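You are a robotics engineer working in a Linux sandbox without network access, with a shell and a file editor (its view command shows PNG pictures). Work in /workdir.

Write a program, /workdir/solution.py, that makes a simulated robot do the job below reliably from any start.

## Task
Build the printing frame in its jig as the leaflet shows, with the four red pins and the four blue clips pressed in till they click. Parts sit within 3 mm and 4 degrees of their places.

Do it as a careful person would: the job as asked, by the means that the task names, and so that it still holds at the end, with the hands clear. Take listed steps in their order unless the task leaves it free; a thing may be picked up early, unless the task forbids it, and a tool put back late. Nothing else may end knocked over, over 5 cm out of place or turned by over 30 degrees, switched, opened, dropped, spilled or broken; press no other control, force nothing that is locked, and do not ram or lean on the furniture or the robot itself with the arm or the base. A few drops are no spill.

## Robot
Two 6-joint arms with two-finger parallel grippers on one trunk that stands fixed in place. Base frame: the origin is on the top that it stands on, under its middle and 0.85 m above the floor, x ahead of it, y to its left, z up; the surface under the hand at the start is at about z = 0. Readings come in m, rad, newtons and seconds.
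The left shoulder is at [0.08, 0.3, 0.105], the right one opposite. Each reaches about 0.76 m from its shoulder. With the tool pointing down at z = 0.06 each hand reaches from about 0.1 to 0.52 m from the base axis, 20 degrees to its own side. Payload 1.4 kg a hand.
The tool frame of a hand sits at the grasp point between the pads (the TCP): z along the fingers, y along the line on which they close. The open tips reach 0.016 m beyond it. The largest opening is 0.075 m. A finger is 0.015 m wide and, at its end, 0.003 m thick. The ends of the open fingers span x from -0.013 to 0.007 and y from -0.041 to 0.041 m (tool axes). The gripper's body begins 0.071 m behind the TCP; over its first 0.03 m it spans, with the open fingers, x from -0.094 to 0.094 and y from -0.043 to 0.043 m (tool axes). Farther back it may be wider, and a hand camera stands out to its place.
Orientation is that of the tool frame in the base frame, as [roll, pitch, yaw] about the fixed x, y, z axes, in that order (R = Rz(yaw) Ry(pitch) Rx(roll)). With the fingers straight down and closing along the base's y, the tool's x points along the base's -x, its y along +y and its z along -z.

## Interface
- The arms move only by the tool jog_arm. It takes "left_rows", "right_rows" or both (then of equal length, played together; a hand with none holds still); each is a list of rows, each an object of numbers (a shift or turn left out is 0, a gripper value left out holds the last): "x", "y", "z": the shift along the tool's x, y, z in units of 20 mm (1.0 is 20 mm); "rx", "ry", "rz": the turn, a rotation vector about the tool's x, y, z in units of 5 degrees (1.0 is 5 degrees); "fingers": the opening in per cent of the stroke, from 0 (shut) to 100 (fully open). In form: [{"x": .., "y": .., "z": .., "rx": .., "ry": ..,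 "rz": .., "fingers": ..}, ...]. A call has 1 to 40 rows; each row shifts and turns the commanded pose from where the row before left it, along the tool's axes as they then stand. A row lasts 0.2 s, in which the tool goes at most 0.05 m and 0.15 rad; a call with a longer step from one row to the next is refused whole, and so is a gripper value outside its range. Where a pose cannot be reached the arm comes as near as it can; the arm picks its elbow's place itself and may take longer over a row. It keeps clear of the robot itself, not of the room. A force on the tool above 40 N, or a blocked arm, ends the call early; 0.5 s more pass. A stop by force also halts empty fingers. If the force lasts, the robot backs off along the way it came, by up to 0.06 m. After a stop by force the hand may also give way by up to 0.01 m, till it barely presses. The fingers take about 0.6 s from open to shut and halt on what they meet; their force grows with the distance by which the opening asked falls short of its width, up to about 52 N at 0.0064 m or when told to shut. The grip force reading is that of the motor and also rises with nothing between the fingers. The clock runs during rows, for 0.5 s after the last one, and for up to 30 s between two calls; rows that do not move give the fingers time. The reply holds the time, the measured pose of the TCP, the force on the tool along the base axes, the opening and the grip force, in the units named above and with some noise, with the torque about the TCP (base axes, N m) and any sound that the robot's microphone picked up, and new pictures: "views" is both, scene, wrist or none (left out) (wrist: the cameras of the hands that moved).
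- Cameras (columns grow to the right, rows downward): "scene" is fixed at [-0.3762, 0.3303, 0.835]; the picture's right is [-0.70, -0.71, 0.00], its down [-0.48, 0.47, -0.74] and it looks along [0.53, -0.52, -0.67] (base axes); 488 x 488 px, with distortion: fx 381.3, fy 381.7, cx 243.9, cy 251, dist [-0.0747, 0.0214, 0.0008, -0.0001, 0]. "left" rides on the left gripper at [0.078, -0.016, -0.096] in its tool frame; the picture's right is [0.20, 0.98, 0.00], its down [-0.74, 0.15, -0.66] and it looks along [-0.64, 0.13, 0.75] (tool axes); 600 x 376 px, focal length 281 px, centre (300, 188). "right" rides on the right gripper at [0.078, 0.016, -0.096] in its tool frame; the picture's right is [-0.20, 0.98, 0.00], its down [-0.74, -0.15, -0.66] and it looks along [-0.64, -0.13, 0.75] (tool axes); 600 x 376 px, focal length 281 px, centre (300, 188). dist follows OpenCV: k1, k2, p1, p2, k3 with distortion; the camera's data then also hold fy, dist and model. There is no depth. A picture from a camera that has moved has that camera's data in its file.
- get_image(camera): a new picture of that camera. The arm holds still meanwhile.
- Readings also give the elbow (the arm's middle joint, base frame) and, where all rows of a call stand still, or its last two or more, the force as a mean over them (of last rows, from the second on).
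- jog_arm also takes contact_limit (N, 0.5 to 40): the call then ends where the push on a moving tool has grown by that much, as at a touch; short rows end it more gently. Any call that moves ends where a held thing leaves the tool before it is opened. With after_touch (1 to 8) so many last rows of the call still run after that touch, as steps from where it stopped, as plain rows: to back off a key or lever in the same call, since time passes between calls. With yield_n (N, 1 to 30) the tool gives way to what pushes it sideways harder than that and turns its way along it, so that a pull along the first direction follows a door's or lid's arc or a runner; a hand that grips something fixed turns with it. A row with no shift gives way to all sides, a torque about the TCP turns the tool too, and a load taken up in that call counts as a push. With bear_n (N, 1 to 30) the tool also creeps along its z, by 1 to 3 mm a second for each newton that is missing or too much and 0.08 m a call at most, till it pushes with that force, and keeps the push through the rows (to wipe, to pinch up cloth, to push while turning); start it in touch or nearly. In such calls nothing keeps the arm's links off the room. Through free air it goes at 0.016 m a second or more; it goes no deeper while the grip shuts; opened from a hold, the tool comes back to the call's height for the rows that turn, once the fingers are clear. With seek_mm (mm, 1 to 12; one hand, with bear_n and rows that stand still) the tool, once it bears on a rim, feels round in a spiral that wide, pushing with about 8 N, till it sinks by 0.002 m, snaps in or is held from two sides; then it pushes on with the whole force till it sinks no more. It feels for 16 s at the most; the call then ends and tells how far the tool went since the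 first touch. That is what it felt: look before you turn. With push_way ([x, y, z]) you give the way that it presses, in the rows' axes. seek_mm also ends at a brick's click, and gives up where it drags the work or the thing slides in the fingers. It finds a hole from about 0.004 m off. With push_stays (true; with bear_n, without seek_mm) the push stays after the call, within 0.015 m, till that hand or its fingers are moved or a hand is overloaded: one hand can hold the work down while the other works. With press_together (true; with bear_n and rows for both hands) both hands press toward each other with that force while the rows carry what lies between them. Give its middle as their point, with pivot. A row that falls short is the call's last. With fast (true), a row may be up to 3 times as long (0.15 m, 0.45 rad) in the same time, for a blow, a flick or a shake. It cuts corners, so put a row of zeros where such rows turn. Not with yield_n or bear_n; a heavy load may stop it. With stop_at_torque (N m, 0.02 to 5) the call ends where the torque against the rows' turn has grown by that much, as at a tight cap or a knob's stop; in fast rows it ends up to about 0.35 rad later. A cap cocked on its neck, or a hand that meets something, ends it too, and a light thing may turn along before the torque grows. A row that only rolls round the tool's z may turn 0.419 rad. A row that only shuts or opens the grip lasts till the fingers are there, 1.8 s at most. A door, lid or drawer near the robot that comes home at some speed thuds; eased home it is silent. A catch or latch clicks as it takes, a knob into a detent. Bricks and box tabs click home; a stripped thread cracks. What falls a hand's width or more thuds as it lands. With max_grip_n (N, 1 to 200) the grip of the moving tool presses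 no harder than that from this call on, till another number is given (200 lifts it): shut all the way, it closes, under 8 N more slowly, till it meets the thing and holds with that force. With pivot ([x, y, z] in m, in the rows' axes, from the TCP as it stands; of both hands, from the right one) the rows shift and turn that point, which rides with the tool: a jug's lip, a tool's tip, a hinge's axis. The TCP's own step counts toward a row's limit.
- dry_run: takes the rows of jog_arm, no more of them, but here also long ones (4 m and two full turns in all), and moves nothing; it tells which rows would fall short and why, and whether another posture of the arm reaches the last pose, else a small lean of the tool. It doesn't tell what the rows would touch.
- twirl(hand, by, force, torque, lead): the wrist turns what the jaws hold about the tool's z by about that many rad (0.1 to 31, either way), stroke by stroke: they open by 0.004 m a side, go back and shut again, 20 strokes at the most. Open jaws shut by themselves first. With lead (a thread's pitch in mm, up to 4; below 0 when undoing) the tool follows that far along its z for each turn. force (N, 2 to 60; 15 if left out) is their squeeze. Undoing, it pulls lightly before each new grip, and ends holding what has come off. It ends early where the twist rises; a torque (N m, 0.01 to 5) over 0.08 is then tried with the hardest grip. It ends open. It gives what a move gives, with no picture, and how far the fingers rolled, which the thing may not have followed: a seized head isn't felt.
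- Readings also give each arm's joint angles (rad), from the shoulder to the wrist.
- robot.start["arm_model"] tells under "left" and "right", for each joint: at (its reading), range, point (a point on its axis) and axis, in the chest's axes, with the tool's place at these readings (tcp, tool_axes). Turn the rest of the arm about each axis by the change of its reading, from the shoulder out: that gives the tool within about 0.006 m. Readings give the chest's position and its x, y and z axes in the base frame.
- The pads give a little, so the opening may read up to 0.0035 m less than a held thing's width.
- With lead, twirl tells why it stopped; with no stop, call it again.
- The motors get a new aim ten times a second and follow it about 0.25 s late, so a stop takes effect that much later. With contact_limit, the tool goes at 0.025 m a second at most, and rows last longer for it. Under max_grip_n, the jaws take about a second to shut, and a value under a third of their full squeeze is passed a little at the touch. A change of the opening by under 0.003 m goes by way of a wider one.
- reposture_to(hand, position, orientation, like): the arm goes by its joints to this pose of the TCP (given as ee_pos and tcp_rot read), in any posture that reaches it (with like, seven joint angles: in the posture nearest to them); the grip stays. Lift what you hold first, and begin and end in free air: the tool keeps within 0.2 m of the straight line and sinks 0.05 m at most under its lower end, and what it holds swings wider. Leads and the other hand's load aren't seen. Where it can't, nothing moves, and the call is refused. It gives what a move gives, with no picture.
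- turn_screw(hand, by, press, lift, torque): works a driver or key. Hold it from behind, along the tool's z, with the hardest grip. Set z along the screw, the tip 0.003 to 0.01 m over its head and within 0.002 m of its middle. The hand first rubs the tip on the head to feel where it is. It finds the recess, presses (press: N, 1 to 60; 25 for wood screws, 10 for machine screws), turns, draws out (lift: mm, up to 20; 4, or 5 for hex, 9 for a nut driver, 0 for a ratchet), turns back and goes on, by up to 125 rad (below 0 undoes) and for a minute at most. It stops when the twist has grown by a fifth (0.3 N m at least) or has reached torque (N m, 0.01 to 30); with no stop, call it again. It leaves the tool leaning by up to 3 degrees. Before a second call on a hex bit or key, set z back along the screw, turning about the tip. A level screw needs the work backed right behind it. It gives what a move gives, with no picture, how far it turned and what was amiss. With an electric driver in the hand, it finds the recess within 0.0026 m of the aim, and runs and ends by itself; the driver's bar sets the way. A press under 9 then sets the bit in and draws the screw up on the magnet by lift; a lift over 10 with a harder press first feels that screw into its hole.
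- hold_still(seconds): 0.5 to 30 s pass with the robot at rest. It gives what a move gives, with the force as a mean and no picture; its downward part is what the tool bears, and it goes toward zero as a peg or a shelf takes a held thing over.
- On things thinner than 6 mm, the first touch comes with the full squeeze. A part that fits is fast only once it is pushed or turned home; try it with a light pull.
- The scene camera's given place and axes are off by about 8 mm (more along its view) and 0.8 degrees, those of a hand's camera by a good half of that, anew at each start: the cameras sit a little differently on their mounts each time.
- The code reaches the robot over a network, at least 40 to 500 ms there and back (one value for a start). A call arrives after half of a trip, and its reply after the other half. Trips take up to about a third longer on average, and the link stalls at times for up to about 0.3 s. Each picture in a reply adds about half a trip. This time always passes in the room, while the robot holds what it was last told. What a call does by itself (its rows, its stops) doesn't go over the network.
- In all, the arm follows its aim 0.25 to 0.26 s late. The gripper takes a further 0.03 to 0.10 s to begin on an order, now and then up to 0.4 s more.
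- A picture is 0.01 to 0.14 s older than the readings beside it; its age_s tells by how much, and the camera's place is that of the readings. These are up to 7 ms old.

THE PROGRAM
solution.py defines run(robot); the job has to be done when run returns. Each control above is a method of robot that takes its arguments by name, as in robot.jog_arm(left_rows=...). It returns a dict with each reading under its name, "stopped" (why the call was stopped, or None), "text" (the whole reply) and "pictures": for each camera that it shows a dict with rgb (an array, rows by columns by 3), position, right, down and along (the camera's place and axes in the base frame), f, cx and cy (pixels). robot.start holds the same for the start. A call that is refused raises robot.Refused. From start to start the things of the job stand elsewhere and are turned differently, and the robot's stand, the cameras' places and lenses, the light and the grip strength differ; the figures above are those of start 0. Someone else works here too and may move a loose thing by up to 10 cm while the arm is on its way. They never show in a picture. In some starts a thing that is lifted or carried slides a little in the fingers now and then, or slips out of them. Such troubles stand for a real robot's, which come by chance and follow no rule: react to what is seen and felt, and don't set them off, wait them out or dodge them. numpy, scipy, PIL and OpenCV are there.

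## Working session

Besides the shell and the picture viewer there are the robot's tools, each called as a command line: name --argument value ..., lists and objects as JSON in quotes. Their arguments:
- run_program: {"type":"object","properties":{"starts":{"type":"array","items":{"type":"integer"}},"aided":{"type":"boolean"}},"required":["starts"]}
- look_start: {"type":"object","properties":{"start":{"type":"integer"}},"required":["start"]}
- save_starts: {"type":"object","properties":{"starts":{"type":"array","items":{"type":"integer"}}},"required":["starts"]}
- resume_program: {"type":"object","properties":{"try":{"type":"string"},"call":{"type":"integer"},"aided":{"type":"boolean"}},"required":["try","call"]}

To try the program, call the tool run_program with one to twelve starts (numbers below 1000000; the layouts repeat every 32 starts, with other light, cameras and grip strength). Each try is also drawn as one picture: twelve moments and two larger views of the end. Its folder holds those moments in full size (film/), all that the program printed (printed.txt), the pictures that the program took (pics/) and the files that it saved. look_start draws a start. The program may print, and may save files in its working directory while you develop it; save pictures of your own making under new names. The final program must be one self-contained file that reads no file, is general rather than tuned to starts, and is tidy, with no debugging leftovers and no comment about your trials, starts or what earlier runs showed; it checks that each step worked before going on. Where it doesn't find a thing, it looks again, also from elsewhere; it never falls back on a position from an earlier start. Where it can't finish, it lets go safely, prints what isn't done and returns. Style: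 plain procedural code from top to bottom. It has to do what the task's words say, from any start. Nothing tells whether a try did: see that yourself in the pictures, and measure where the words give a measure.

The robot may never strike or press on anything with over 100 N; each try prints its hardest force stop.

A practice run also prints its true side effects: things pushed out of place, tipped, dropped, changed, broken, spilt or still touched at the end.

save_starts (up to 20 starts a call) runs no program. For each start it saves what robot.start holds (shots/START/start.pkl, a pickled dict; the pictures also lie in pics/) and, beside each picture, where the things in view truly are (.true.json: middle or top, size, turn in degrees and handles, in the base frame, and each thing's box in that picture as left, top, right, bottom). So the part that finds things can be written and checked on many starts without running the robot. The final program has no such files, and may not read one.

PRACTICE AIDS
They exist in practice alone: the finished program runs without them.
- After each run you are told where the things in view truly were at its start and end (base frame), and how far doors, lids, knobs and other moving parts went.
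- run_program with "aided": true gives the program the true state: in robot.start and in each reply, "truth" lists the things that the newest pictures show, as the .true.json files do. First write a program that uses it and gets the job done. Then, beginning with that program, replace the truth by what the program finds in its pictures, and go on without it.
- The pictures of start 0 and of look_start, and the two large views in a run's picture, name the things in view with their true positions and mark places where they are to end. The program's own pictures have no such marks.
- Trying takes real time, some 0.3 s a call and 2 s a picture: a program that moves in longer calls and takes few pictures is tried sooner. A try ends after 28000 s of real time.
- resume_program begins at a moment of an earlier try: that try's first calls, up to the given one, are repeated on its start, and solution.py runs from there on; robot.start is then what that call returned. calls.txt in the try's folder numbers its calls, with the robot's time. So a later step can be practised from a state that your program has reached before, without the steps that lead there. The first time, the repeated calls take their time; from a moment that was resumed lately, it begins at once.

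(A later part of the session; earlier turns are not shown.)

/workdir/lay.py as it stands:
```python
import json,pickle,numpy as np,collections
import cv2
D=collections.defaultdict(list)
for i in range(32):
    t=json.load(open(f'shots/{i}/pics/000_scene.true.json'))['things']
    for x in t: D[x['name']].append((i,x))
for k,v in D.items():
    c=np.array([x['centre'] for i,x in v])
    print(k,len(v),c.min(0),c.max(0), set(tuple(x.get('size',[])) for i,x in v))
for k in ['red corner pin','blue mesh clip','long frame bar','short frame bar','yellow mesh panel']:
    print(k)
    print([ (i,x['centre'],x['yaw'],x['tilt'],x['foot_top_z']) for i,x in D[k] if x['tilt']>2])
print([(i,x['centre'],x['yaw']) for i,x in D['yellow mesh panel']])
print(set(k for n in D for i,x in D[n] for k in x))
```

```bash
cd /workdir; cat > lay2.py <<'E'
import json,pickle,numpy as np,collections
import cv2
ims=[]
col={'long frame bar':(60,150,220),'short frame bar':(100,200,240),'yellow mesh panel':(0,255,255),'red corner pin':(0,0,255),'blue mesh clip':(255,80,0),'mesh panel board':(90,120,90),'frame bar board':(90,120,90),'frame jig':(60,60,130),'sample screen':(50,50,50),'printing frame leaflet':(200,200,200),'small squeegee':(0,100,150)}
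S=280
for i in range(32):
    im=np.full((240,400,3),255,np.uint8)
    P=lambda x,y:(int((0.55-y)*S),int((0.75-x)*S))
    t=json.load(open(f'shots/{i}/pics/000_scene.true.json'))['things']
    s=pickle.load(open(f'shots/{i}/start.pkl','rb'))
    for x in t:
        if 'size' not in x: continue
        c=np.array(x['centre'][:2]);a=np.radians(x['yaw']);u=np.array([np.cos(a),np.sin(a)]);v=np.array([-u[1],u[0]])
        pts=np.array([P(*(c+u*p*x['size'][0]/2+v*q*x['size'][1]/2)) for p,q in((1,1),(1,-1),(-1,-1),(-1,1))])
        if 'board' in x['name'] or 'sample' in x['name']: cv2.polylines(im,[pts],True,col[x['name']])
        else: cv2.fillPoly(im,[pts],col[x['name']])
    for h,y in(('left',.3),('right',-.3)):
        cv2.circle(im,P(.06,y),10,(0,0,0),1); cv2.drawMarker(im,P(*s[h+'_ee_pos'][:2]),(0,0,0),0,8)
    cv2.circle(im,P(0,0),10,(0,0,0),1)
    cv2.putText(im,str(i),(5,20),0,.6,(0,0,0)); cv2.rectangle(im,(0,0),(399,239),(0,0,0))
    ims.append(im)
    print(i,s['pictures']['scene']['position'],s['pictures']['scene']['f'],s['pictures']['left']['f'],s['pictures']['right']['f'],s['left_ee_pos'],s['right_ee_pos'])
cv2.imwrite('v/a.png',np.vstack([np.hstack(ims[r*4:r*4+4]) for r in range(8)]))
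E
python3 lay2.py
```

```text
0 [-0.3762  0.3303  0.835 ] 381.3 280.9 280.9 [0.3985, 0.292, 0.1172] [0.1887, -0.6304, 0.1174]
1 [-0.1954 -0.9299  1.092 ] 608.3 280.9 280.9 [0.3987, 0.2925, 0.12] [0.1872, -0.6265, 0.1163]
2 [-0.1647  0.2578  0.9612] 452.9 280.9 280.9 [0.3984, 0.2927, 0.1158] [0.1879, -0.6298, 0.116]
3 [-0.0477  0.2453  0.9831] 371.8 280.9 280.9 [0.3998, 0.292, 0.1158] [0.1866, -0.6277, 0.1169]
4 [-0.5113  0.607   0.9249] 523.9 280.9 280.9 [0.397, 0.2926, 0.1158] [0.1881, -0.6298, 0.116]
5 [0.0587 0.0927 1.1116] 363.2 280.9 280.9 [0.3991, 0.2929, 0.1248] [0.1879, -0.6292, 0.1168]
6 [-0.0905 -1.1527  1.1895] 561.2 280.9 280.9 [0.4006, 0.2925, 0.1152] [0.1876, -0.6287, 0.1157]
7 [-0.1178  0.5246  1.2379] 586.8 280.9 280.9 [0.3994, 0.293, 0.1157] [0.1885, -0.6286, 0.1164]
8 [-9.000e-04  3.121e-01  9.575e-01] 391.4 280.9 280.9 [0.4005, 0.2925, 0.1147] [0.1869, -0.6285, 0.1163]
9 [-0.0683  0.3622  0.9149] 394.8 280.9 280.9 [0.3989, 0.292, 0.1166] [0.1879, -0.6288, 0.1166]
10 [-0.1963 -0.8463  1.1917] 514.8 280.9 280.9 [0.3985, 0.2914, 0.1148] [0.3983, -0.2927, 0.122]
11 [-0.2548 -0.3396  1.416 ] 544.4 280.9 280.9 [0.3986, 0.2921, 0.1139] [0.3995, -0.2933, 0.1222]
12 [-0.1588  0.3537  0.8949] 423.3 280.9 280.9 [0.399, 0.2928, 0.1144] [0.1879, -0.6286, 0.116]
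13 [-0.1028  0.3776  0.968 ] 470.6 280.9 280.9 [0.4003, 0.2929, 0.1256] [0.159, -0.5377, 0.1256]
14 [-0.0319  0.4486  0.9423] 496.2 280.9 280.9 [0.3998, 0.2933, 0.126] [0.1873, -0.6289, 0.1163]
15 [-0.2399  0.3657  0.8319] 384.6 280.9 280.9 [0.3981, 0.2927, 0.1051] [0.1876, -0.6293, 0.1148]
16 [-0.7969  0.8552  1.1723] 608.3 280.9 280.9 [0.3985, 0.2928, 0.1131] [0.3995, -0.2924, 0.122]
17 [-0.2289  0.5316  0.7487] 367.1 280.9 280.9 [0.4, 0.2935, 0.1267] [0.1871, -0.6276, 0.1167]
18 [0.0834 0.4    1.0052] 441.7 280.9 280.9 [0.3995, 0.2931, 0.109] [0.1865, -0.6258, 0.1168]
19 [-0.1648  0.2773  0.9799] 392.1 280.9 280.9 [0.4002, 0.2927, 0.1148] [0.1883, -0.6289, 0.1167]
20 [-0.2164  0.4274  0.8506] 433.1 280.9 280.9 [0.3985, 0.2929, 0.1156] [0.1885, -0.6296, 0.1155]
21 [-0.4205  0.4068  0.709 ] 421.0 280.9 280.9 [0.4007, 0.2928, 0.1255] [0.1879, -0.6289, 0.1155]
22 [ 0.0828 -0.2189  1.1214] 396.2 280.9 280.9 [0.4001, 0.2924, 0.1163] [0.4002, -0.2922, 0.1219]
23 [0.0582 0.3447 1.0394] 469.7 280.9 280.9 [0.3989, 0.2919, 0.1158] [0.1867, -0.6266, 0.1164]
24 [ 0.0736 -0.068   1.1286] 397.1 280.9 280.9 [0.3993, 0.2926, 0.1159] [0.1877, -0.6275, 0.1167]
25 [-0.1012 -0.7587  0.8728] 462.3 280.9 280.9 [0.3985, 0.2928, 0.1162] [0.1874, -0.6273, 0.1165]
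26 [-0.1531  0.3883  0.9534] 547.7 280.9 280.9 [0.3973, 0.292, 0.1159] [0.1879, -0.628, 0.116]
27 [-0.1383  0.4148  0.8741] 410.2 280.9 280.9 [0.3999, 0.2919, 0.1143] [0.1872, -0.626, 0.1165]
28 [-0.3731  1.0054  1.321 ] 608.3 280.9 280.9 [0.3989, 0.2927, 0.1191] [0.1577, -0.5373, 0.1247]
29 [-0.4298  0.3884  0.6839] 367.1 280.9 280.9 [0.3994, 0.2919, 0.1151] [0.1876, -0.6281, 0.1164]
30 [-0.0905  0.353   1.0172] 423.3 280.9 280.9 [0.4, 0.2921, 0.1156] [0.1882, -0.6297, 0.1153]
31 [-0.0879 -0.8418  1.188 ] 573.9 280.9 280.9 [0.3995, 0.2927, 0.1138] [0.398, -0.293, 0.1263]
```

View /workdir/v/a.png

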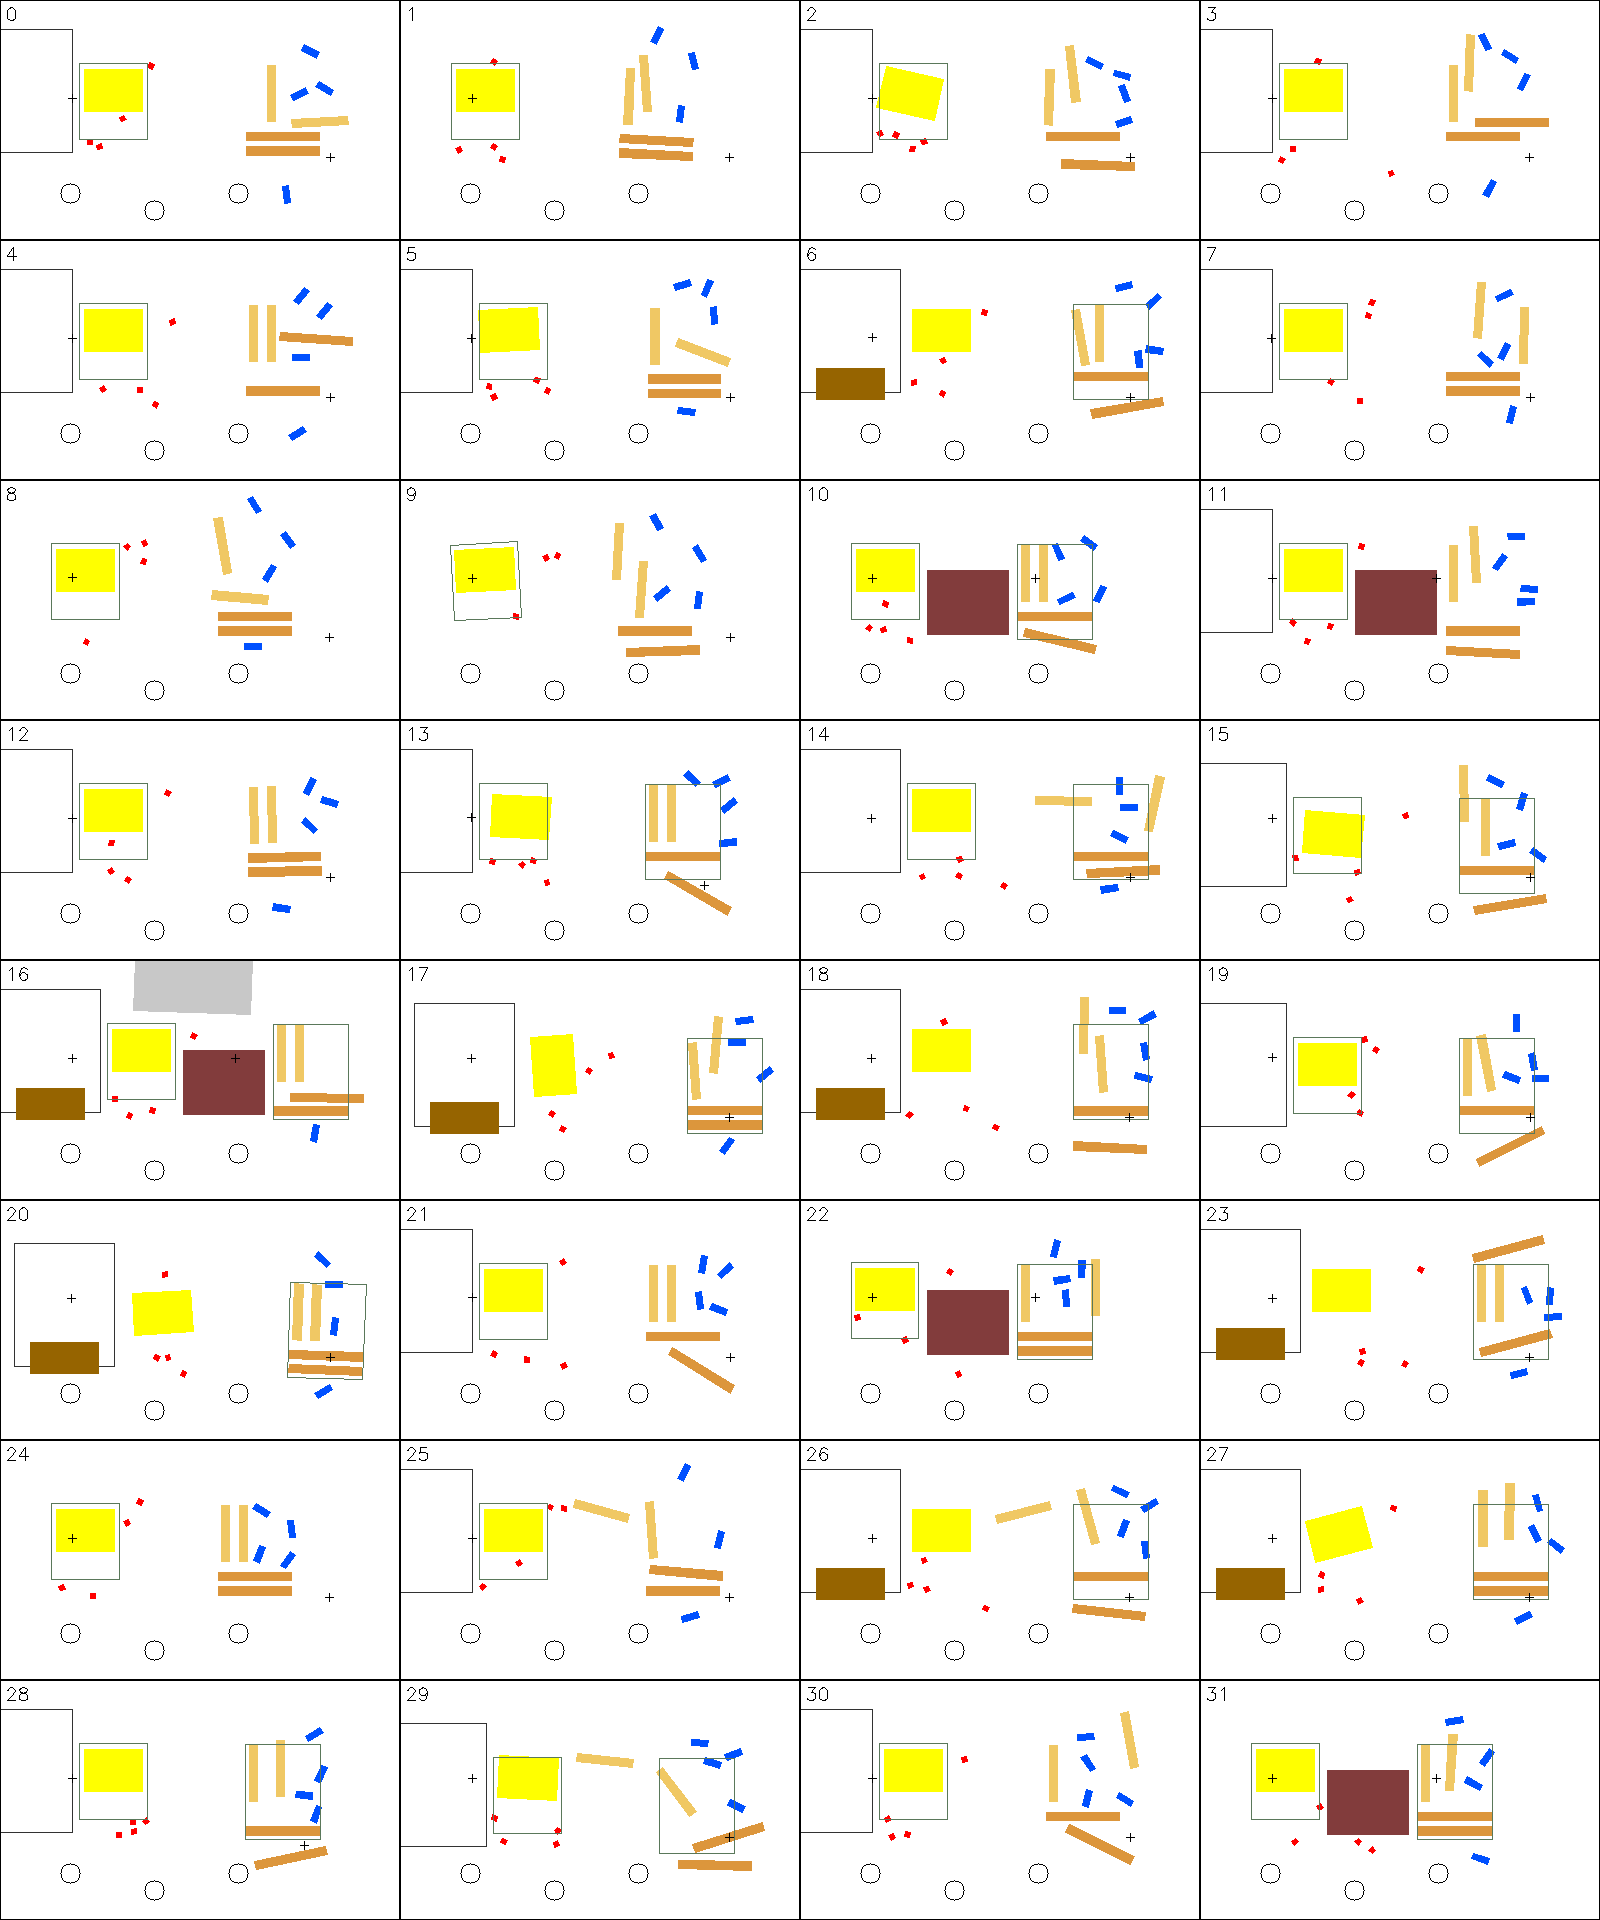

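```bash
cd /workdir; cat > solution.py <<'E'
import numpy as np, pickle, os, time
from scipy.spatial.transform import Rotation as Rot
LOG=[]
def pose(r,h): return np.array(r[h+'_ee_pos']), Rot.from_euler('xyz',r[h+'_tcp_rot']).as_matrix()
def down(yaw=0,pitch=0):
    return Rot.from_euler('z',yaw,degrees=True).as_matrix()@Rot.from_euler('y',pitch,degrees=True).as_matrix()@np.diag([-1.,1,-1])
def run(robot):
    print(os.getcwd(), os.listdir('.'), os.path.exists('/workdir/lay.py'))
    print([m for m in dir(robot) if not m.startswith('_')])
    cmd={h:pose(robot.start,h) for h in('left','right')}
    LOG.append(robot.start)
    def move(h,p,R,f=None,views='wrist',**k):
        p0,R0=cmd[h]; p=np.array(p,float)
        rv=Rot.from_matrix(R0.T@R).as_rotvec()
        n=int(max(1,np.ceil(np.linalg.norm(p-p0)/.03),np.ceil(np.linalg.norm(rv)/.12)))
        rows=[];Rc=R0
        for i in range(n):
            d=Rc.T@(p-p0)/n/.02; a=np.degrees(rv)/n/5
            rows.append(dict(x=d[0],y=d[1],z=d[2],rx=a[0],ry=a[1],rz=a[2]))
            if f is not None: rows[-1]['fingers']=f
            Rc=Rc@Rot.from_rotvec(rv/n).as_matrix()
        rows+=[{'x':0},{'x':0}]
        r=robot.jog_arm(**{h+'_rows':rows},views=views,**k)
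        cmd[h]=(p,R); LOG.append(r)
        pm,Rm=pose(r,h)
        print(h,p,'err',np.round((pm-p)*1000,1),np.round(np.degrees(Rot.from_matrix(Rm@R.T).as_rotvec()),2),r['stopped'],r[h+'_force'],r[h+'_joint angles'])
        return r
    r=move('right',[.19,-.63,.22],down())
    print(r['text'])
    print(r.keys())
    move('right',[.3,-.45,.22],down(0,25))
    move('right',[.35,-.2,.22],down(0,25))
    move('right',[.35,-.15,.12],down(0,25))
    move('right',[.45,-.2,.2],down(0,-25))
    move('right',[.52,-.2,.2],down(0,-25))
    move('right',[.52,-.1,.2],down(0,-25))
    move('right',[.52,0,.2],down(0,-25))
    move('right',[.5,-.2,.13],down(0,-25))
    move('right',[.47,-.1,.11],down(0,-15))
    move('right',[.47,0,.11],down(0,-15))
    move('right',[.35,-.2,.22],down(0,0))
    move('right',[.35,-.42,.12],down(0,0))
    move('right',[.35,-.42,.07],down(0,0))
    move('right',[.35,-.52,.07],down(0,0))
    move('right',[.25,-.42,.12],down(0,0))
    move('right',[.25,-.42,.08],down(0,0))
    move('right',[.25,-.36,.08],down(-60,0))
    move('left',[.35,.15,.2],down(0,0))
    move('left',[.25,.2,.08],down(0,0))
    move('left',[.33,.11,.08],down(0,0))
    move('left',[.42,.06,.08],down(0,0))
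    move('left',[.42,.1,.08],down(-60,0))
    move('left',[.42,.1,.1],down(-60,0),f=0,views='both')
    pickle.dump(LOG,open('log.pkl','wb'))
E
```

```text
(no output)
```

run_program --starts '[0]' --aided true

```text
start 0: the program ran to its end; ended at 47 s after 24 calls; force stops 0; side effects: panel a is still touched; picture: runs/004_start0/film.png
truly, at the start (base frame, m): long frame bar middle [0.211, -0.46, 0.024], turned -90.0 degrees; short frame bar middle [0.314, -0.593, 0.02], turned 93.0 degrees; long frame bar middle [0.263, -0.46, 0.024], turned 90.0 degrees; short frame bar middle [0.415, -0.419, 0.02], turned 0.0 degrees; yellow mesh panel middle [0.427, 0.145, 0.016], turned -90.0 degrees; red corner pin middle [0.515, 0.01, 0.017], turned -23.0 degrees; blue mesh clip middle [0.056, -0.473, 0.005], turned 9.0 degrees; red corner pin middle [0.226, 0.195, 0.017], turned 17.0 degrees; blue mesh clip middle [0.566, -0.559, 0.006], turned 61.0 degrees; red corner pin middle [0.327, 0.112, 0.025], turned 28.0 degrees; blue mesh clip middle [0.413, -0.52, 0.013], turned -63.0 degrees; red corner pin middle [0.243, 0.229, 0.017], turned -179.0 degrees; blue mesh clip middle [0.433, -0.609, 0.011], turned -122.0 degrees; mesh panel board middle [0.387, 0.145, 0.016], turned -90.0 degrees; front panel of the first station middle [0.127, -0.782, 0.0], its own corners [[0.088, -0.624, 0.0], [0.084, -0.925, 0.0], [0.19, -0.949, 0.0], [0.202, -0.63, 0.0]], 100% lying open; sample screen middle [0.425, 0.47, 0.013], turned -90.0 degrees
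truly, at the end (base frame, m): long frame bar middle [0.211, -0.442, 0.024], turned -92.0 degrees; short frame bar middle [0.333, -0.617, 0.018], turned 96.0 degrees; long frame bar middle [0.265, -0.459, 0.024], turned 90.0 degrees; short frame bar middle [0.417, -0.418, 0.02], turned 0.0 degrees; yellow mesh panel middle [0.543, 0.106, 0.016], turned -96.0 degrees; red corner pin middle [0.554, -0.069, 0.007], turned -19.0 degrees; blue mesh clip middle [0.056, -0.473, 0.005], turned 9.0 degrees; red corner pin middle [0.226, 0.195, 0.017], turned 17.0 degrees; blue mesh clip middle [0.566, -0.559, 0.006], turned 61.0 degrees; red corner pin middle [0.437, 0.09, 0.015], turned 61.0 degrees; blue mesh clip middle [0.416, -0.519, 0.013], turned -63.0 degrees; blue mesh clip middle [0.435, -0.609, 0.01], turned -124.0 degrees; mesh panel board middle [0.504, 0.109, 0.016], turned -95.0 degrees; front panel of the first station middle [0.128, -0.781, 0.0], its own corners [[0.091, -0.623, 0.0], [0.084, -0.925, 0.0], [0.19, -0.949, 0.0], [0.204, -0.629, 0.0]], 100% lying open; middle panel of the first station middle [0.289, -0.797, 0.0], its own corners [[0.25, -0.642, 0.0], [0.247, -0.94, 0.0], [0.351, -0.96, 0.0], [0.363, -0.649, 0.0]], 100% lying open; frame bar board middle [0.353, -0.459, 0.004], turned -90.0 degrees
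038, -0.173, 0.0, 1.826, 0.723, 1.599, 0.016]
right [0.52 0.   0.2 ] err [-103.7 -192.6    0.4] [ -0.49 -19.98   0.44] None [-2.6, -2.6, -2.6] [0.38, -0.112, 0.0, 1.78, 0.726, 1.84, 0.265]
right [ 0.5  -0.2   0.13] err [ -78.3 -192.5   10.2] [ -1.29 -20.37  -1.53] None [0.2, 0.5, 1.9] [-0.309, -0.133, 0.0, 2.046, 0.452, 1.384, -0.211]
right [ 0.47 -0.1   0.11] err [ -56.8 -191.5    6.7] [ -0.22 -23.5    0.43] None [0.2, -1.1, 0.6] [0.031, -0.12, 0.0, 2.072, 0.518, 1.59, 0.017]
right [0.47 0.   0.11] err [ -66.8 -192.7  -10. ] [-2.000e-02 -2.081e+01  2.800e-01] None [-2.9, -1.7, -2.8] [0.363, -0.03, 0.0, 2.028, 0.55, 1.778, 0.295]
right [ 0.35 -0.2   0.22] err [ -95.9 -190.6  -61.6] [ -1.29 -19.7   -0.92] None [-0.2, 0.8, -2.5] [-0.452, -0.354, 0.0, 1.977, 1.197, 1.445, -0.415]
right [ 0.35 -0.42  0.12] err [ -73.4 -181.2  -45. ] [ -0.13 -18.62  -0.99] None [-1.1, 3.3, -0.7] [-0.972, 0.311, 0.0, 1.649, 0.991, 1.307, -0.929]
right [ 0.35 -0.42  0.07] err [ -57.7 -191.   -30.3] [ -0.78 -19.31  -0.5 ] None [-2.6, -0.1, 5.8] [-0.955, 0.387, 0.0, 1.688, 0.855, 1.307, -0.916]
right [ 0.35 -0.52  0.07] err [ -48.9 -191.9  -35.3] [ -2.42 -20.27  -0.8 ] None [-2.1, 5.3, -0.4] [-1.065, 0.73, 0.0, 1.176, 1.018, 1.285, -1.018]
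right [ 0.25 -0.42  0.12] err [ -60.1 -189.1  -85.1] [  0.39 -18.63  -1.18] None [1.7, -3.3, 1.0] [-1.208, 0.248, 0.0, 1.89, 0.887, 1.265, -1.168]
right [ 0.25 -0.42  0.08] err [ -58.4 -190.5  -55.5] [ -0.45 -18.79  -1.54] None [-5.4, -1.4, 16.8] [-1.201, 0.255, 0.0, 1.925, 0.827, 1.271, -1.154]
right [ 0.25 -0.36  0.08] err [ -42.1 -243.8  -58. ] [-13.51 -20.2    3.53] None [-2.3, -5.9, 10.1] [-1.218, 0.182, 0.0, 2.058, 0.56, 1.316, -0.188]
left [0.35 0.15 0.2 ] err [ 22.2  63.8 -50.7] [-1.    1.61 -0.76] None [0.0, 0.0, -1.4] [0.229, 0.401, 0.0, 1.248, 1.515, 1.548, 0.215]
left [0.25 0.2  0.08] err [ 11.3  58.2 -37.9] [-0.74  2.69  0.91] None [2.0, -1.5, 2.5] [0.152, 0.012, 0.0, 2.159, 1.014, 1.552, 0.168]
left [0.33 0.11 0.08] err [ -4.7  78.6 -33.5] [ 2.38  4.5  -1.39] None [-5.5, 2.9, -0.3] [0.356, 0.34, 0.0, 1.758, 1.131, 1.583, 0.332]
left [0.42 0.06 0.08] err [ 17.4  61.4 -30.4] [-1.01 -0.28 -0.67] None [-4.7, 2.4, -0.4] [0.398, 0.764, 0.0, 1.068, 1.297, 1.557, 0.386]
left [0.42 0.1  0.08] err [ 25.5  49.7 -31.6] [-3.4  -1.13  1.96] None [4.8, -3.7, 6.5] [0.414, 0.689, 0.0, 1.192, 1.218, 1.525, -0.599]
left [0.42 0.1  0.1 ] err [ 18.   56.3 -44. ] [-1.29  0.61  1.  ] None [-2.3, 1.7, -1.6] [0.415, 0.689, 0.0, 1.168, 1.286, 1.545, -0.614]
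```

```bash
cd /workdir; ls runs/004_start0 runs/004_start0/pics | head -80; head -c 5000 runs/004_start0/printed.txt; cat runs/004_start0/calls.txt | head
```

```text
runs/004_start0:
calls.txt
film
film.png
log.pkl
pics
printed.txt
solution.py

runs/004_start0/pics:
000_left.json
000_left.png
000_right.json
000_right.png
000_scene.json
000_scene.png
001_right.json
001_right.png
002_right.json
002_right.png
003_right.json
003_right.png
004_right.json
004_right.png
006_right.json
006_right.png
007_right.json
007_right.png
008_right.json
008_right.png
010_right.json
010_right.png
011_right.json
011_right.png
012_right.json
012_right.png
014_right.json
014_right.png
015_right.json
015_right.png
016_right.json
016_right.png
018_right.json
018_right.png
019_right.json
019_right.png
020_right.json
020_right.png
022_right.json
022_right.png
023_right.json
023_right.png
024_left.json
024_left.png
026_left.json
026_left.png
027_left.json
027_left.png
028_left.json
028_left.png
030_left.json
030_left.png
031_left.json
031_left.png
031_scene.json
031_scene.png
/workdir/runs/004_start0 ['.link', 'solution.py', 'printed.txt', 'pics'] True
['Refused', 'start']
right [ 0.19 -0.63  0.22] err [  0.5  -2.6 -60.9] [-1.7  -0.79 -1.13] None [-2.5, 3.3, -2.4] [-1.087, 0.394, 0.0, 1.211, 1.503, 1.573, -1.07]
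t: 1.0
left_ee_pos: [0.3985, 0.2917, 0.1172]
left_tcp_rot: [-3.123, 0.0, -3.133]
left_force: [-0.2, -0.3, -0.4]
left_torque: [0.0, 0.0, 0.01]
left_finger_gap: 0.075
left_finger_force: 0.1
left_joint angles: [0.012, 0.433, 0.0, 1.326, 1.382, 1.552, 0.021]
left_elbow: [0.1909, 0.2981, 0.345]
right_ee_pos: [0.1905, -0.6326, 0.1591]
right_tcp_rot: [-3.112, 0.014, 3.122]
right_force: [-2.5, 3.3, -2.4]
right_torque: [-0.03, -0.03, 0.01]
right_finger_gap: 0.075
right_finger_force: 0.1
right_joint angles: [-1.087, 0.394, 0.0, 1.211, 1.503, 1.573, -1.07]
right_elbow: [0.1168, -0.4079, 0.3492]
right hand out of reach, approached as far as the arm can: row 2 (row 2: joint 4 at its end (1 is at the shoulder); short by 0.01 m and 0.0 rad)
right joints allow a turn about the tool's z of: [0.175, -0.873]
chest position: [-0.0001, -0.0001, 0.105]
chest axes: [[1.0, 0.0, 0.0], [0.0, 1.0, 0.0], [0.0, 0.0, 1.0]]
dict_keys(['stopped', 'text', 't', 'left_ee_pos', 'left_tcp_rot', 'left_force', 'left_torque', 'left_finger_gap', 'left_finger_force', 'left_joint angles', 'left_elbow', 'right_ee_pos', 'right_tcp_rot', 'right_force', 'right_torque', 'right_finger_gap', 'right_finger_force', 'right_joint angles', 'right_elbow', 'right hand out of reach, approached as far as the arm can', "right joints allow a turn about the tool's z of", 'chest position', 'chest axes', 'truth', 'pictures'])
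right [ 0.3  -0.45  0.22] err [ -80.8 -146.4  -72.4] [  0.67 -20.99   0.57] None [2.4, -3.8, 0.7] [-0.946, 0.391, 0.0, 1.279, 1.52, 1.621, -0.956]
right [ 0.35 -0.2   0.22] err [ -89.7 -195.8  -57.3] [ -1.32 -20.53   0.62] None [2.5, -1.7, 0.9] [-0.342, 0.028, 0.0, 1.665, 1.515, 1.62, -0.346]
right [ 0.35 -0.15  0.12] err [ -62.  -194.2  -43. ] [ -1.71 -20.41   0.12] None [0.6, -0.5, 1.6] [-0.138, 0.103, 0.0, 1.925, 1.19, 1.611, -0.133]
right [ 0.45 -0.2   0.2 ] err [-100.3 -190.9  -21.2] [ -0.65 -18.88  -1.23] None [1.8, 0.2, 1.3] [-0.403, -0.368, 0.0, 2.047, 0.731, 1.316, -0.284]
right [ 0.52 -0.2   0.2 ] err [-110.6 -188.6   -1.7] [ 1.000e-02 -1.918e+01  1.800e-01] None [-3.2, -0.6, -1.9] [-0.323, -0.154, 0.0, 1.819, 0.731, 1.346, -0.237]
right [ 0.52 -0.1   0.2 ] err [-101.5 -190.     0.8] [ -0.5  -18.89   0.44] None [2.2, -0.2, 1.0] [0.038, -0.173, 0.0, 1.826, 0.723, 1.599, 0.016]
right [0.52 0.   0.2 ] err [-103.7 -192.6    0.4] [ -0.49 -19.98   0.44] None [-2.6, -2.6, -2.6] [0.38, -0.112, 0.0, 1.78, 0.726, 1.84, 0.265]
right [ 0.5  -0.2   0.13] err [ -78.3 -192.5   10.2] [ -1.29 -20.37  -1.53] None [0.2, 0.5, 1.9] [-0.309, -0.133, 0.0, 2.046, 0.452, 1.384, -0.211]
right [ 0.47 -0.1   0.11] err [ -56.8 -191.5    6.7] [ -0.22 -23.5    0.43] None [0.2, -1.1, 0.6] [0.031, -0.12, 0.0, 2.072, 0.518, 1.59, 0.017]
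right [0.47 0.   0.11] err [ -66.8 -192.7  -10. ] [-2.000e-02 -2.081e+01  2.800e-01] None [-2.9, -1.7, -2.8] [0.363, -0.03, 0.0, 2.028, 0.55, 1.778, 0.295]
right [ 0.35 -0.2   0.22] err [ -95.9 -190.6  -61.6] [ -1.29 -19.7   -0.92] None [-0.2, 0.8, -2.5] [-0.452, -0.354, 0.0, 1.977, 1.197, 1.445, -0.415]
right [ 0.35 -0.42  0.12] err [ -73.4 -181.2  -45. ] [ -0.13 -18.62  -0.99] None [-1.1, 3.3, -0.7] [-0.972, 0.311, 0.0, 1.649, 0.991, 1.307, -0.929]
right [ 0.35 -0.42  0.07] err [ -57.7 -191.   -30.3] [ -0.78 -19.31  -0.5 ] None [-2.6, -0.1, 5.8] [-0.955, 0.387, 0.0, 1.688, 0.855, 1.307, -0.916]
right [ 0.35 -0.52  0.07] err [ -48.9 -191.9  -35.3] [ -2.42 -20.27  -0.8 ] None [-2.1, 5.3, -0.4] [-1.065, 0.73, 0.0, 1.176, 1.018, 1.285, -1.018]
right [ 0.25 -0.42  0.12] err [ -60.1 -189.1  -85.1] [  0.39 -18.63  -1.18] None [1.7, -3.3, 1.0] [-1.208, 0.248, 0.0, 1.89, 0.887, 1.265, -1.168]
right [ 0.25 -0.42  0.08] err [ -58.4 -190.5  -55.5] [ -0.45 -18.79  -1.54] None [-5.4, -1.4, 16.8] [-1.201, 0.255, 0.0, 1.925, 0.827, 1.271, -1.154]
right [ 0.25 -0.36  0.08] err [ -42.1 -243.8  -58. ] [-13.51 -20.2    3.53] None [-2.3, -5.9, 10.1] [-1.218, 0.182, 0.0, 2.058, 0.56, 1.316, -0.188]
left [0.35 0.15 0.2 ] err [ 22.2  63.8 -50.7] [-1.    1.61 -0.76] None [0.0, 0.0, -1.4] [0.229, 0.401, 0.0, 1.248, 1.515, 1.548, 0.215]
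left [0.25 0.2  0.08] err [ 11.3  58.2 -37.9] [-0.74  2.69  0.91] None [2.0, -1.5, 2.5] [0.152, 0.012, 0.0, 2.159, 1.014, 1.552, 0.168]
left [0.33 0.11 0.08] err [ -4.7  78.6 -33.5] [ 2.38  4.5  -1.39] None [-5.5, 2.9, -0.3] [0.356, 0.34, 0.0, 1.758, 1.131, 1.583, 0.332]
left [0.42 0.06 0.08] err [ 17.4  61.4 -30.4] [-1.01 -0.28 -0.67] None [-4.7, 2.4, -0.4] [0.398, 0.764, 0.0, 1.068, 1.297, 1.557, 0.386]
left [0.42 0.1  0.08] err [ 25.5  49.7 -31.6] [-3.4  -1.13  1.96] None [4.8, -3.7, 6.5] [0.414, 0.689, 0.0, 1.192, 1.218, 1.525, -0.599]
left [0.42 0.1  0.1 ] err [ 18.   56.3 -44. ] [-1.29  0.61  1.  ] None [-2.3, 1.7, -1.6] [0.415, 0.689, 0.0, 1.168, 1.286, 1.545, -0.614]
1 1.0 s jog_arm
2 2.0 s jog_arm
3 4.2 s jog_arm
4 6.0 s jog_arm
5 8.7 s jog_arm
6 10.3 s jog_arm
7 12.1 s jog_arm
8 13.9 s jog_arm
9 16.5 s jog_arm
10 18.3 s jog_arm
```

View /workdir/runs/004_start0/film.png

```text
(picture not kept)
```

```bash
cd /workdir; cat > kin.py <<'E'
import numpy as np
from scipy.spatial.transform import Rotation as Rot
def rot(v): return Rot.from_rotvec(v).as_matrix()
def rvec(R): return Rot.from_matrix(R).as_rotvec()
J=[0,1,3,4,5,6]
class Arm:
    def __init__(s,start,h):
        m=start['arm_model'][h]; c=np.array(start['chest position'])
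        s.at=np.array(m['at'])[J]; s.rng=np.array(m['range'])[J]
        s.pt=np.array(m['point'])[J]+np.array([0,0,.105]); s.ax=np.array(m['axis'])[J]; s.ax/=np.linalg.norm(s.ax,axis=1)[:,None]
        s.p=np.array(m['tcp'])+np.array([0,0,.105]); s.R=Rot.from_matrix(np.array(m['tool_axes']).T).as_matrix()
    def fk(s,q,jac=False):
        R=np.eye(3);t=np.zeros(3);A=[];P=[]
        for i in range(6):
            A.append(R@s.ax[i]);P.append(R@s.pt[i]+t)
            Ri=rot(s.ax[i]*(q[i]-s.at[i])); t=t+R@(s.pt[i]-Ri@s.pt[i]); R=R@Ri
        p=R@s.p+t
        if jac:
            A=np.array(A);P=np.array(P)
            return p,R@s.R,np.vstack([np.cross(A,p-P).T,A.T])
        return p,R@s.R
    def ik(s,p,R,q0):
        q=np.array(q0,float)
        for i in range(50):
            pp,RR,Jm=s.fk(q,True); e=np.r_[p-pp,rvec(R@RR.T)]
            if np.abs(e).max()<1e-6: break
            d=np.linalg.solve(Jm.T@Jm+1e-6*np.eye(6),Jm.T@e); q+=d*min(1,.4/np.abs(d).max())
        return q,np.abs(e).max()<1e-4
def pose(r,h): return np.array(r[h+'_ee_pos']), Rot.from_euler('xyz',r[h+'_tcp_rot']).as_matrix()
def joints(r,h): return np.array(r[h+'_joint angles'])[J]
E
python3 -c "
from kin import *
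import pickle
np.set_printoptions(precision=4,suppress=True,linewidth=150)
L=pickle.load(open('runs/004_start0/log.pkl','rb'))
for h in('left','right'):
    a=Arm(L[0],h)
    print(a.fk(np.array([0,0,np.pi/2,np.pi/2,np.pi/2,0]),True))
    for r in L[::2]:
        p,R=a.fk(joints(r,h)); pm,Rm=pose(r,h)
        print(h,(pm-p)*1000,np.degrees(rvec(Rm@R.T)))
for r in L[1:]:
  for h,c in r['pictures'].items():
    if h=='scene': continue
    p,R=pose(r,h); print(h,R.T@(c['position']-p),R.T@c['along'],R.T@c['right'])
print(L[5]['truth'])
" | cut -c1-600 | tail -62
```

```text
       [ 0.    , -0.0001, -0.0001, -0.0001,  1.    ,  0.    ],
       [ 0.    ,  1.    ,  1.    ,  1.    ,  0.0001, -0.    ],
       [-1.    ,  0.    , -0.    , -0.    , -0.    ,  1.    ]]))
left [-0.3041  0.1171 -0.3329] [ 0.0094  0.1249 -0.0284]
left [-0.3041 -0.1829 -0.3329] [ 0.0094  0.1249 -0.0284]
left [-0.3041 -0.1829 -0.3329] [ 0.0094  0.1249 -0.0284]
left [-0.3041 -0.1829 -0.3329] [ 0.0094  0.1249 -0.0284]
left [-0.3041 -0.1829 -0.3329] [ 0.0094  0.1249 -0.0284]
left [-0.3041 -0.1829 -0.3329] [ 0.0094  0.1249 -0.0284]
left [-0.3041 -0.1829 -0.3329] [ 0.0094  0.1249 -0.0284]
left [-0.3041 -0.1829 -0.3329] [ 0.0094  0.1249 -0.0284]
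left [-0.3041 -0.1829 -0.3329] [ 0.0094  0.1249 -0.0284]
left [-0.3041 -0.1829 -0.3329] [ 0.0094  0.1249 -0.0284]
left [-0.2807 -0.3108 -0.0595] [-0.0783  0.0587 -0.0336]
left [ 0.1436  0.4448 -0.2441] [-0.0046  0.084   0.0197]
left [ 0.2318 -0.2511 -0.3956] [ 0.0219 -0.0727 -0.0479]
(array([ 0.281 , -0.3   ,  0.1887]), array([[-1.    , -0.0002, -0.0001],
       [-0.0002,  1.    ,  0.    ],
       [ 0.0001,  0.    , -1.    ]]), array([[ 0.    ,  0.0837, -0.1803, -0.2403,  0.    , -0.    ],
       [ 0.221 ,  0.    , -0.    , -0.    , -0.1663,  0.044 ],
       [-0.    , -0.201 , -0.201 ,  0.044 ,  0.0001,  0.    ],
       [ 0.    , -0.0001, -0.0001, -0.0001, -1.    , -0.    ],
       [ 0.    ,  1.    ,  1.    ,  1.    , -0.0001,  0.    ],
       [ 1.    ,  0.    , -0.    , -0.    ,  0.    , -1.    ]]))
right [-0.068  -0.0043  0.0367] [-0.0019  0.0203  0.0121]
right [ 0.0426 -0.0312 -0.1393] [-0.0627  0.0615  0.0508]
right [ 0.2979  0.0631 -0.3838] [ 0.0047 -0.0638 -0.0647]
right [ 0.0603 -0.1399 -0.0551] [-0.0157  0.0808  0.0464]
right [0.0911 0.7571 0.0684] [0.0359 0.0294 0.0666]
right [ 0.143  -0.0141  0.5472] [-0.0368 -0.0147  0.0325]
right [-0.089   0.0763  0.2346] [-0.0492 -0.0023  0.0029]
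right [ 0.2544  0.2302 -0.0858] [-0.0317 -0.0337  0.103 ]
right [0.3134 0.0433 0.1497] [-0.0064  0.0836  0.0538]
right [ 0.0136 -0.4344  0.0996] [-0.0746 -0.0184  0.0461]
right [0.1982 0.2053 0.0449] [-0.0561 -0.0463  0.0637]
right [ 0.2805 -0.1415  0.3059] [-0.13   -0.0533  0.0012]
right [-0.2377  0.3264 -0.4705] [ 0.1029  0.0357 -0.1091]
right [ 0.0787  0.0161 -0.0954] [-0.6438 -0.1328  0.7534] [-0.201   0.9797  0.0008]
right [ 0.0788  0.0163 -0.0953] [-0.6435 -0.1331  0.7537] [-0.2032  0.9792 -0.0006]
right [ 0.0784  0.0165 -0.0949] [-0.6433 -0.1333  0.7539] [-0.202   0.9794  0.0009]
right [ 0.0786  0.0165 -0.0957] [-0.6432 -0.1334  0.754 ] [-0.2022  0.9794  0.0007]
right [ 0.0791  0.0164 -0.0959] [-0.6438 -0.1323  0.7538] [-0.2019  0.9794 -0.0006]
right [ 0.0795  0.0165 -0.0958] [-0.6448 -0.133   0.7527] [-0.2024  0.9793 -0.0002]
right [ 0.0793  0.0161 -0.0958] [-0.6438 -0.1313  0.7539] [-0.2013  0.9795 -0.0013]
right [ 0.0795  0.0163 -0.0959] [-0.6448 -0.1325  0.7528] [-0.2019  0.9794 -0.0006]
right [ 0.0797  0.0166 -0.0958] [-0.6446 -0.1309  0.7533] [-0.201   0.9796 -0.0018]
right [ 0.0794  0.0167 -0.0956] [-0.6443 -0.1339  0.7531] [-0.2025  0.9793  0.0009]
right [ 0.0795  0.0166 -0.0955] [-0.6435 -0.1334  0.7538] [-0.2018  0.9794  0.001 ]
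right [ 0.0792  0.0163 -0.0953] [-0.6437 -0.1322  0.7538] [-0.201   0.9796  0.0002]
right [ 0.0791  0.0165 -0.0956] [-0.6437 -0.1335  0.7535] [-0.2025  0.9792  0.0004]
right [ 0.0791  0.0164 -0.0954] [-0.6433 -0.1335  0.7539] [-0.2029  0.9792  0.0002]
right [ 0.0791  0.0165 -0.0952] [-0.6447 -0.1333  0.7527] [-0.2021  0.9793  0.0004]
right [ 0.0791  0.0163 -0.095 ] [-0.6443 -0.1334  0.753 ] [-0.2019  0.9794  0.0007]
right [ 0.0789  0.0167 -0.0953] [-0.6447 -0.1332  0.7528] [-0.2014  0.9795  0.0007]
right [ 0.0791  0.0158 -0.0957] [-0.6441 -0.1323  0.7534] [-0.2028  0.9792 -0.0013]
left [ 0.0782 -0.0158 -0.096 ] [-0.6435  0.1332  0.7537] [0.203  0.9792 0.0003]
left [ 0.078  -0.0159 -0.0959] [-0.6442  0.1331  0.7533] [0.2038 0.979  0.0014]
left [ 0.078  -0.016  -0.0959] [-0.6436  0.1331  0.7538] [0.2034 0.9791 0.0007]
left [ 0.0782 -0.016  -0.0959] [-0.6444  0.1328  0.7531] [0.2036 0.9791 0.0016]
left [ 0.0781 -0.0159 -0.0961] [-0.6435  0.1342  0.7537] [ 0.2034  0.979  -0.0006]
left [ 0.0786 -0.0158 -0.0964] [-0.6437  0.1336  0.7536] [0.2042 0.9789 0.0009]
[{'name': 'long frame bar', 'centre': [0.211, -0.46, 0.024], 'size': [0.26, 0.03, 0.032], 'yaw': -90.0, 'tilt': 0, 'foot_top_z': [0.008, 0.04]}, {'name': 'short frame bar', 'centre': [0.314, -0.593, 0.02], 'size': [0.2, 0.03, 0.024], 'yaw': 93.0, 'tilt': 0, 'foot_top_z': [0.008, 0.032]}, {'name': 'long frame bar', 'centre': [0.263, -0.46, 0.024], 'size': [0.26, 0.03, 0.032], 'yaw': 90.0, 'tilt': 0, 'foot_top_z': [0.008, 0.04]}, {'name': 'short frame bar', 'centre': [0.415, -0.419, 0.02], 'size': [0.2, 0.03, 0.024], 'yaw': 0.0, 'tilt': 0, 'foot_top_z': [0.008, 0.032]}, {'name': 'yellow mesh pan
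```

```bash
cd /workdir; cat > mont.py <<'E'
import sys,cv2,numpy as np,glob,os
# usage: mont.py out cols scale files...
out,cols,sc=sys.argv[1],int(sys.argv[2]),float(sys.argv[3])
ims=[]
for f in sys.argv[4:]:
    im=cv2.imread(f); im=cv2.resize(im,None,fx=sc,fy=sc,interpolation=cv2.INTER_CUBIC if sc>1 else cv2.INTER_AREA)
    cv2.putText(im,os.path.basename(f)[:-4],(3,14),0,.5,(255,0,255),1); ims.append(im)
H=max(i.shape[0] for i in ims);W=max(i.shape[1] for i in ims)
ims=[cv2.copyMakeBorder(i,0,H-i.shape[0],0,W-i.shape[1],0) for i in ims]
while len(ims)%cols: ims.append(np.zeros_like(ims[0]))
cv2.imwrite(out,np.vstack([np.hstack(ims[i:i+cols]) for i in range(0,len(ims),cols)]))
E
python3 mont.py v/a.png 3 1 runs/004_start0/pics/0{03,04,08,11,14,15,16,18,24,26,28,31}_{right,left}.png 2>/dev/null || python3 mont.py v/a.png 3 1 $(ls runs/004_start0/pics/0{03,04,08,11,14,15,16,18,24,26,28,31}_{right,left}.png 2>/dev/null)
```

```text
(no output)
```

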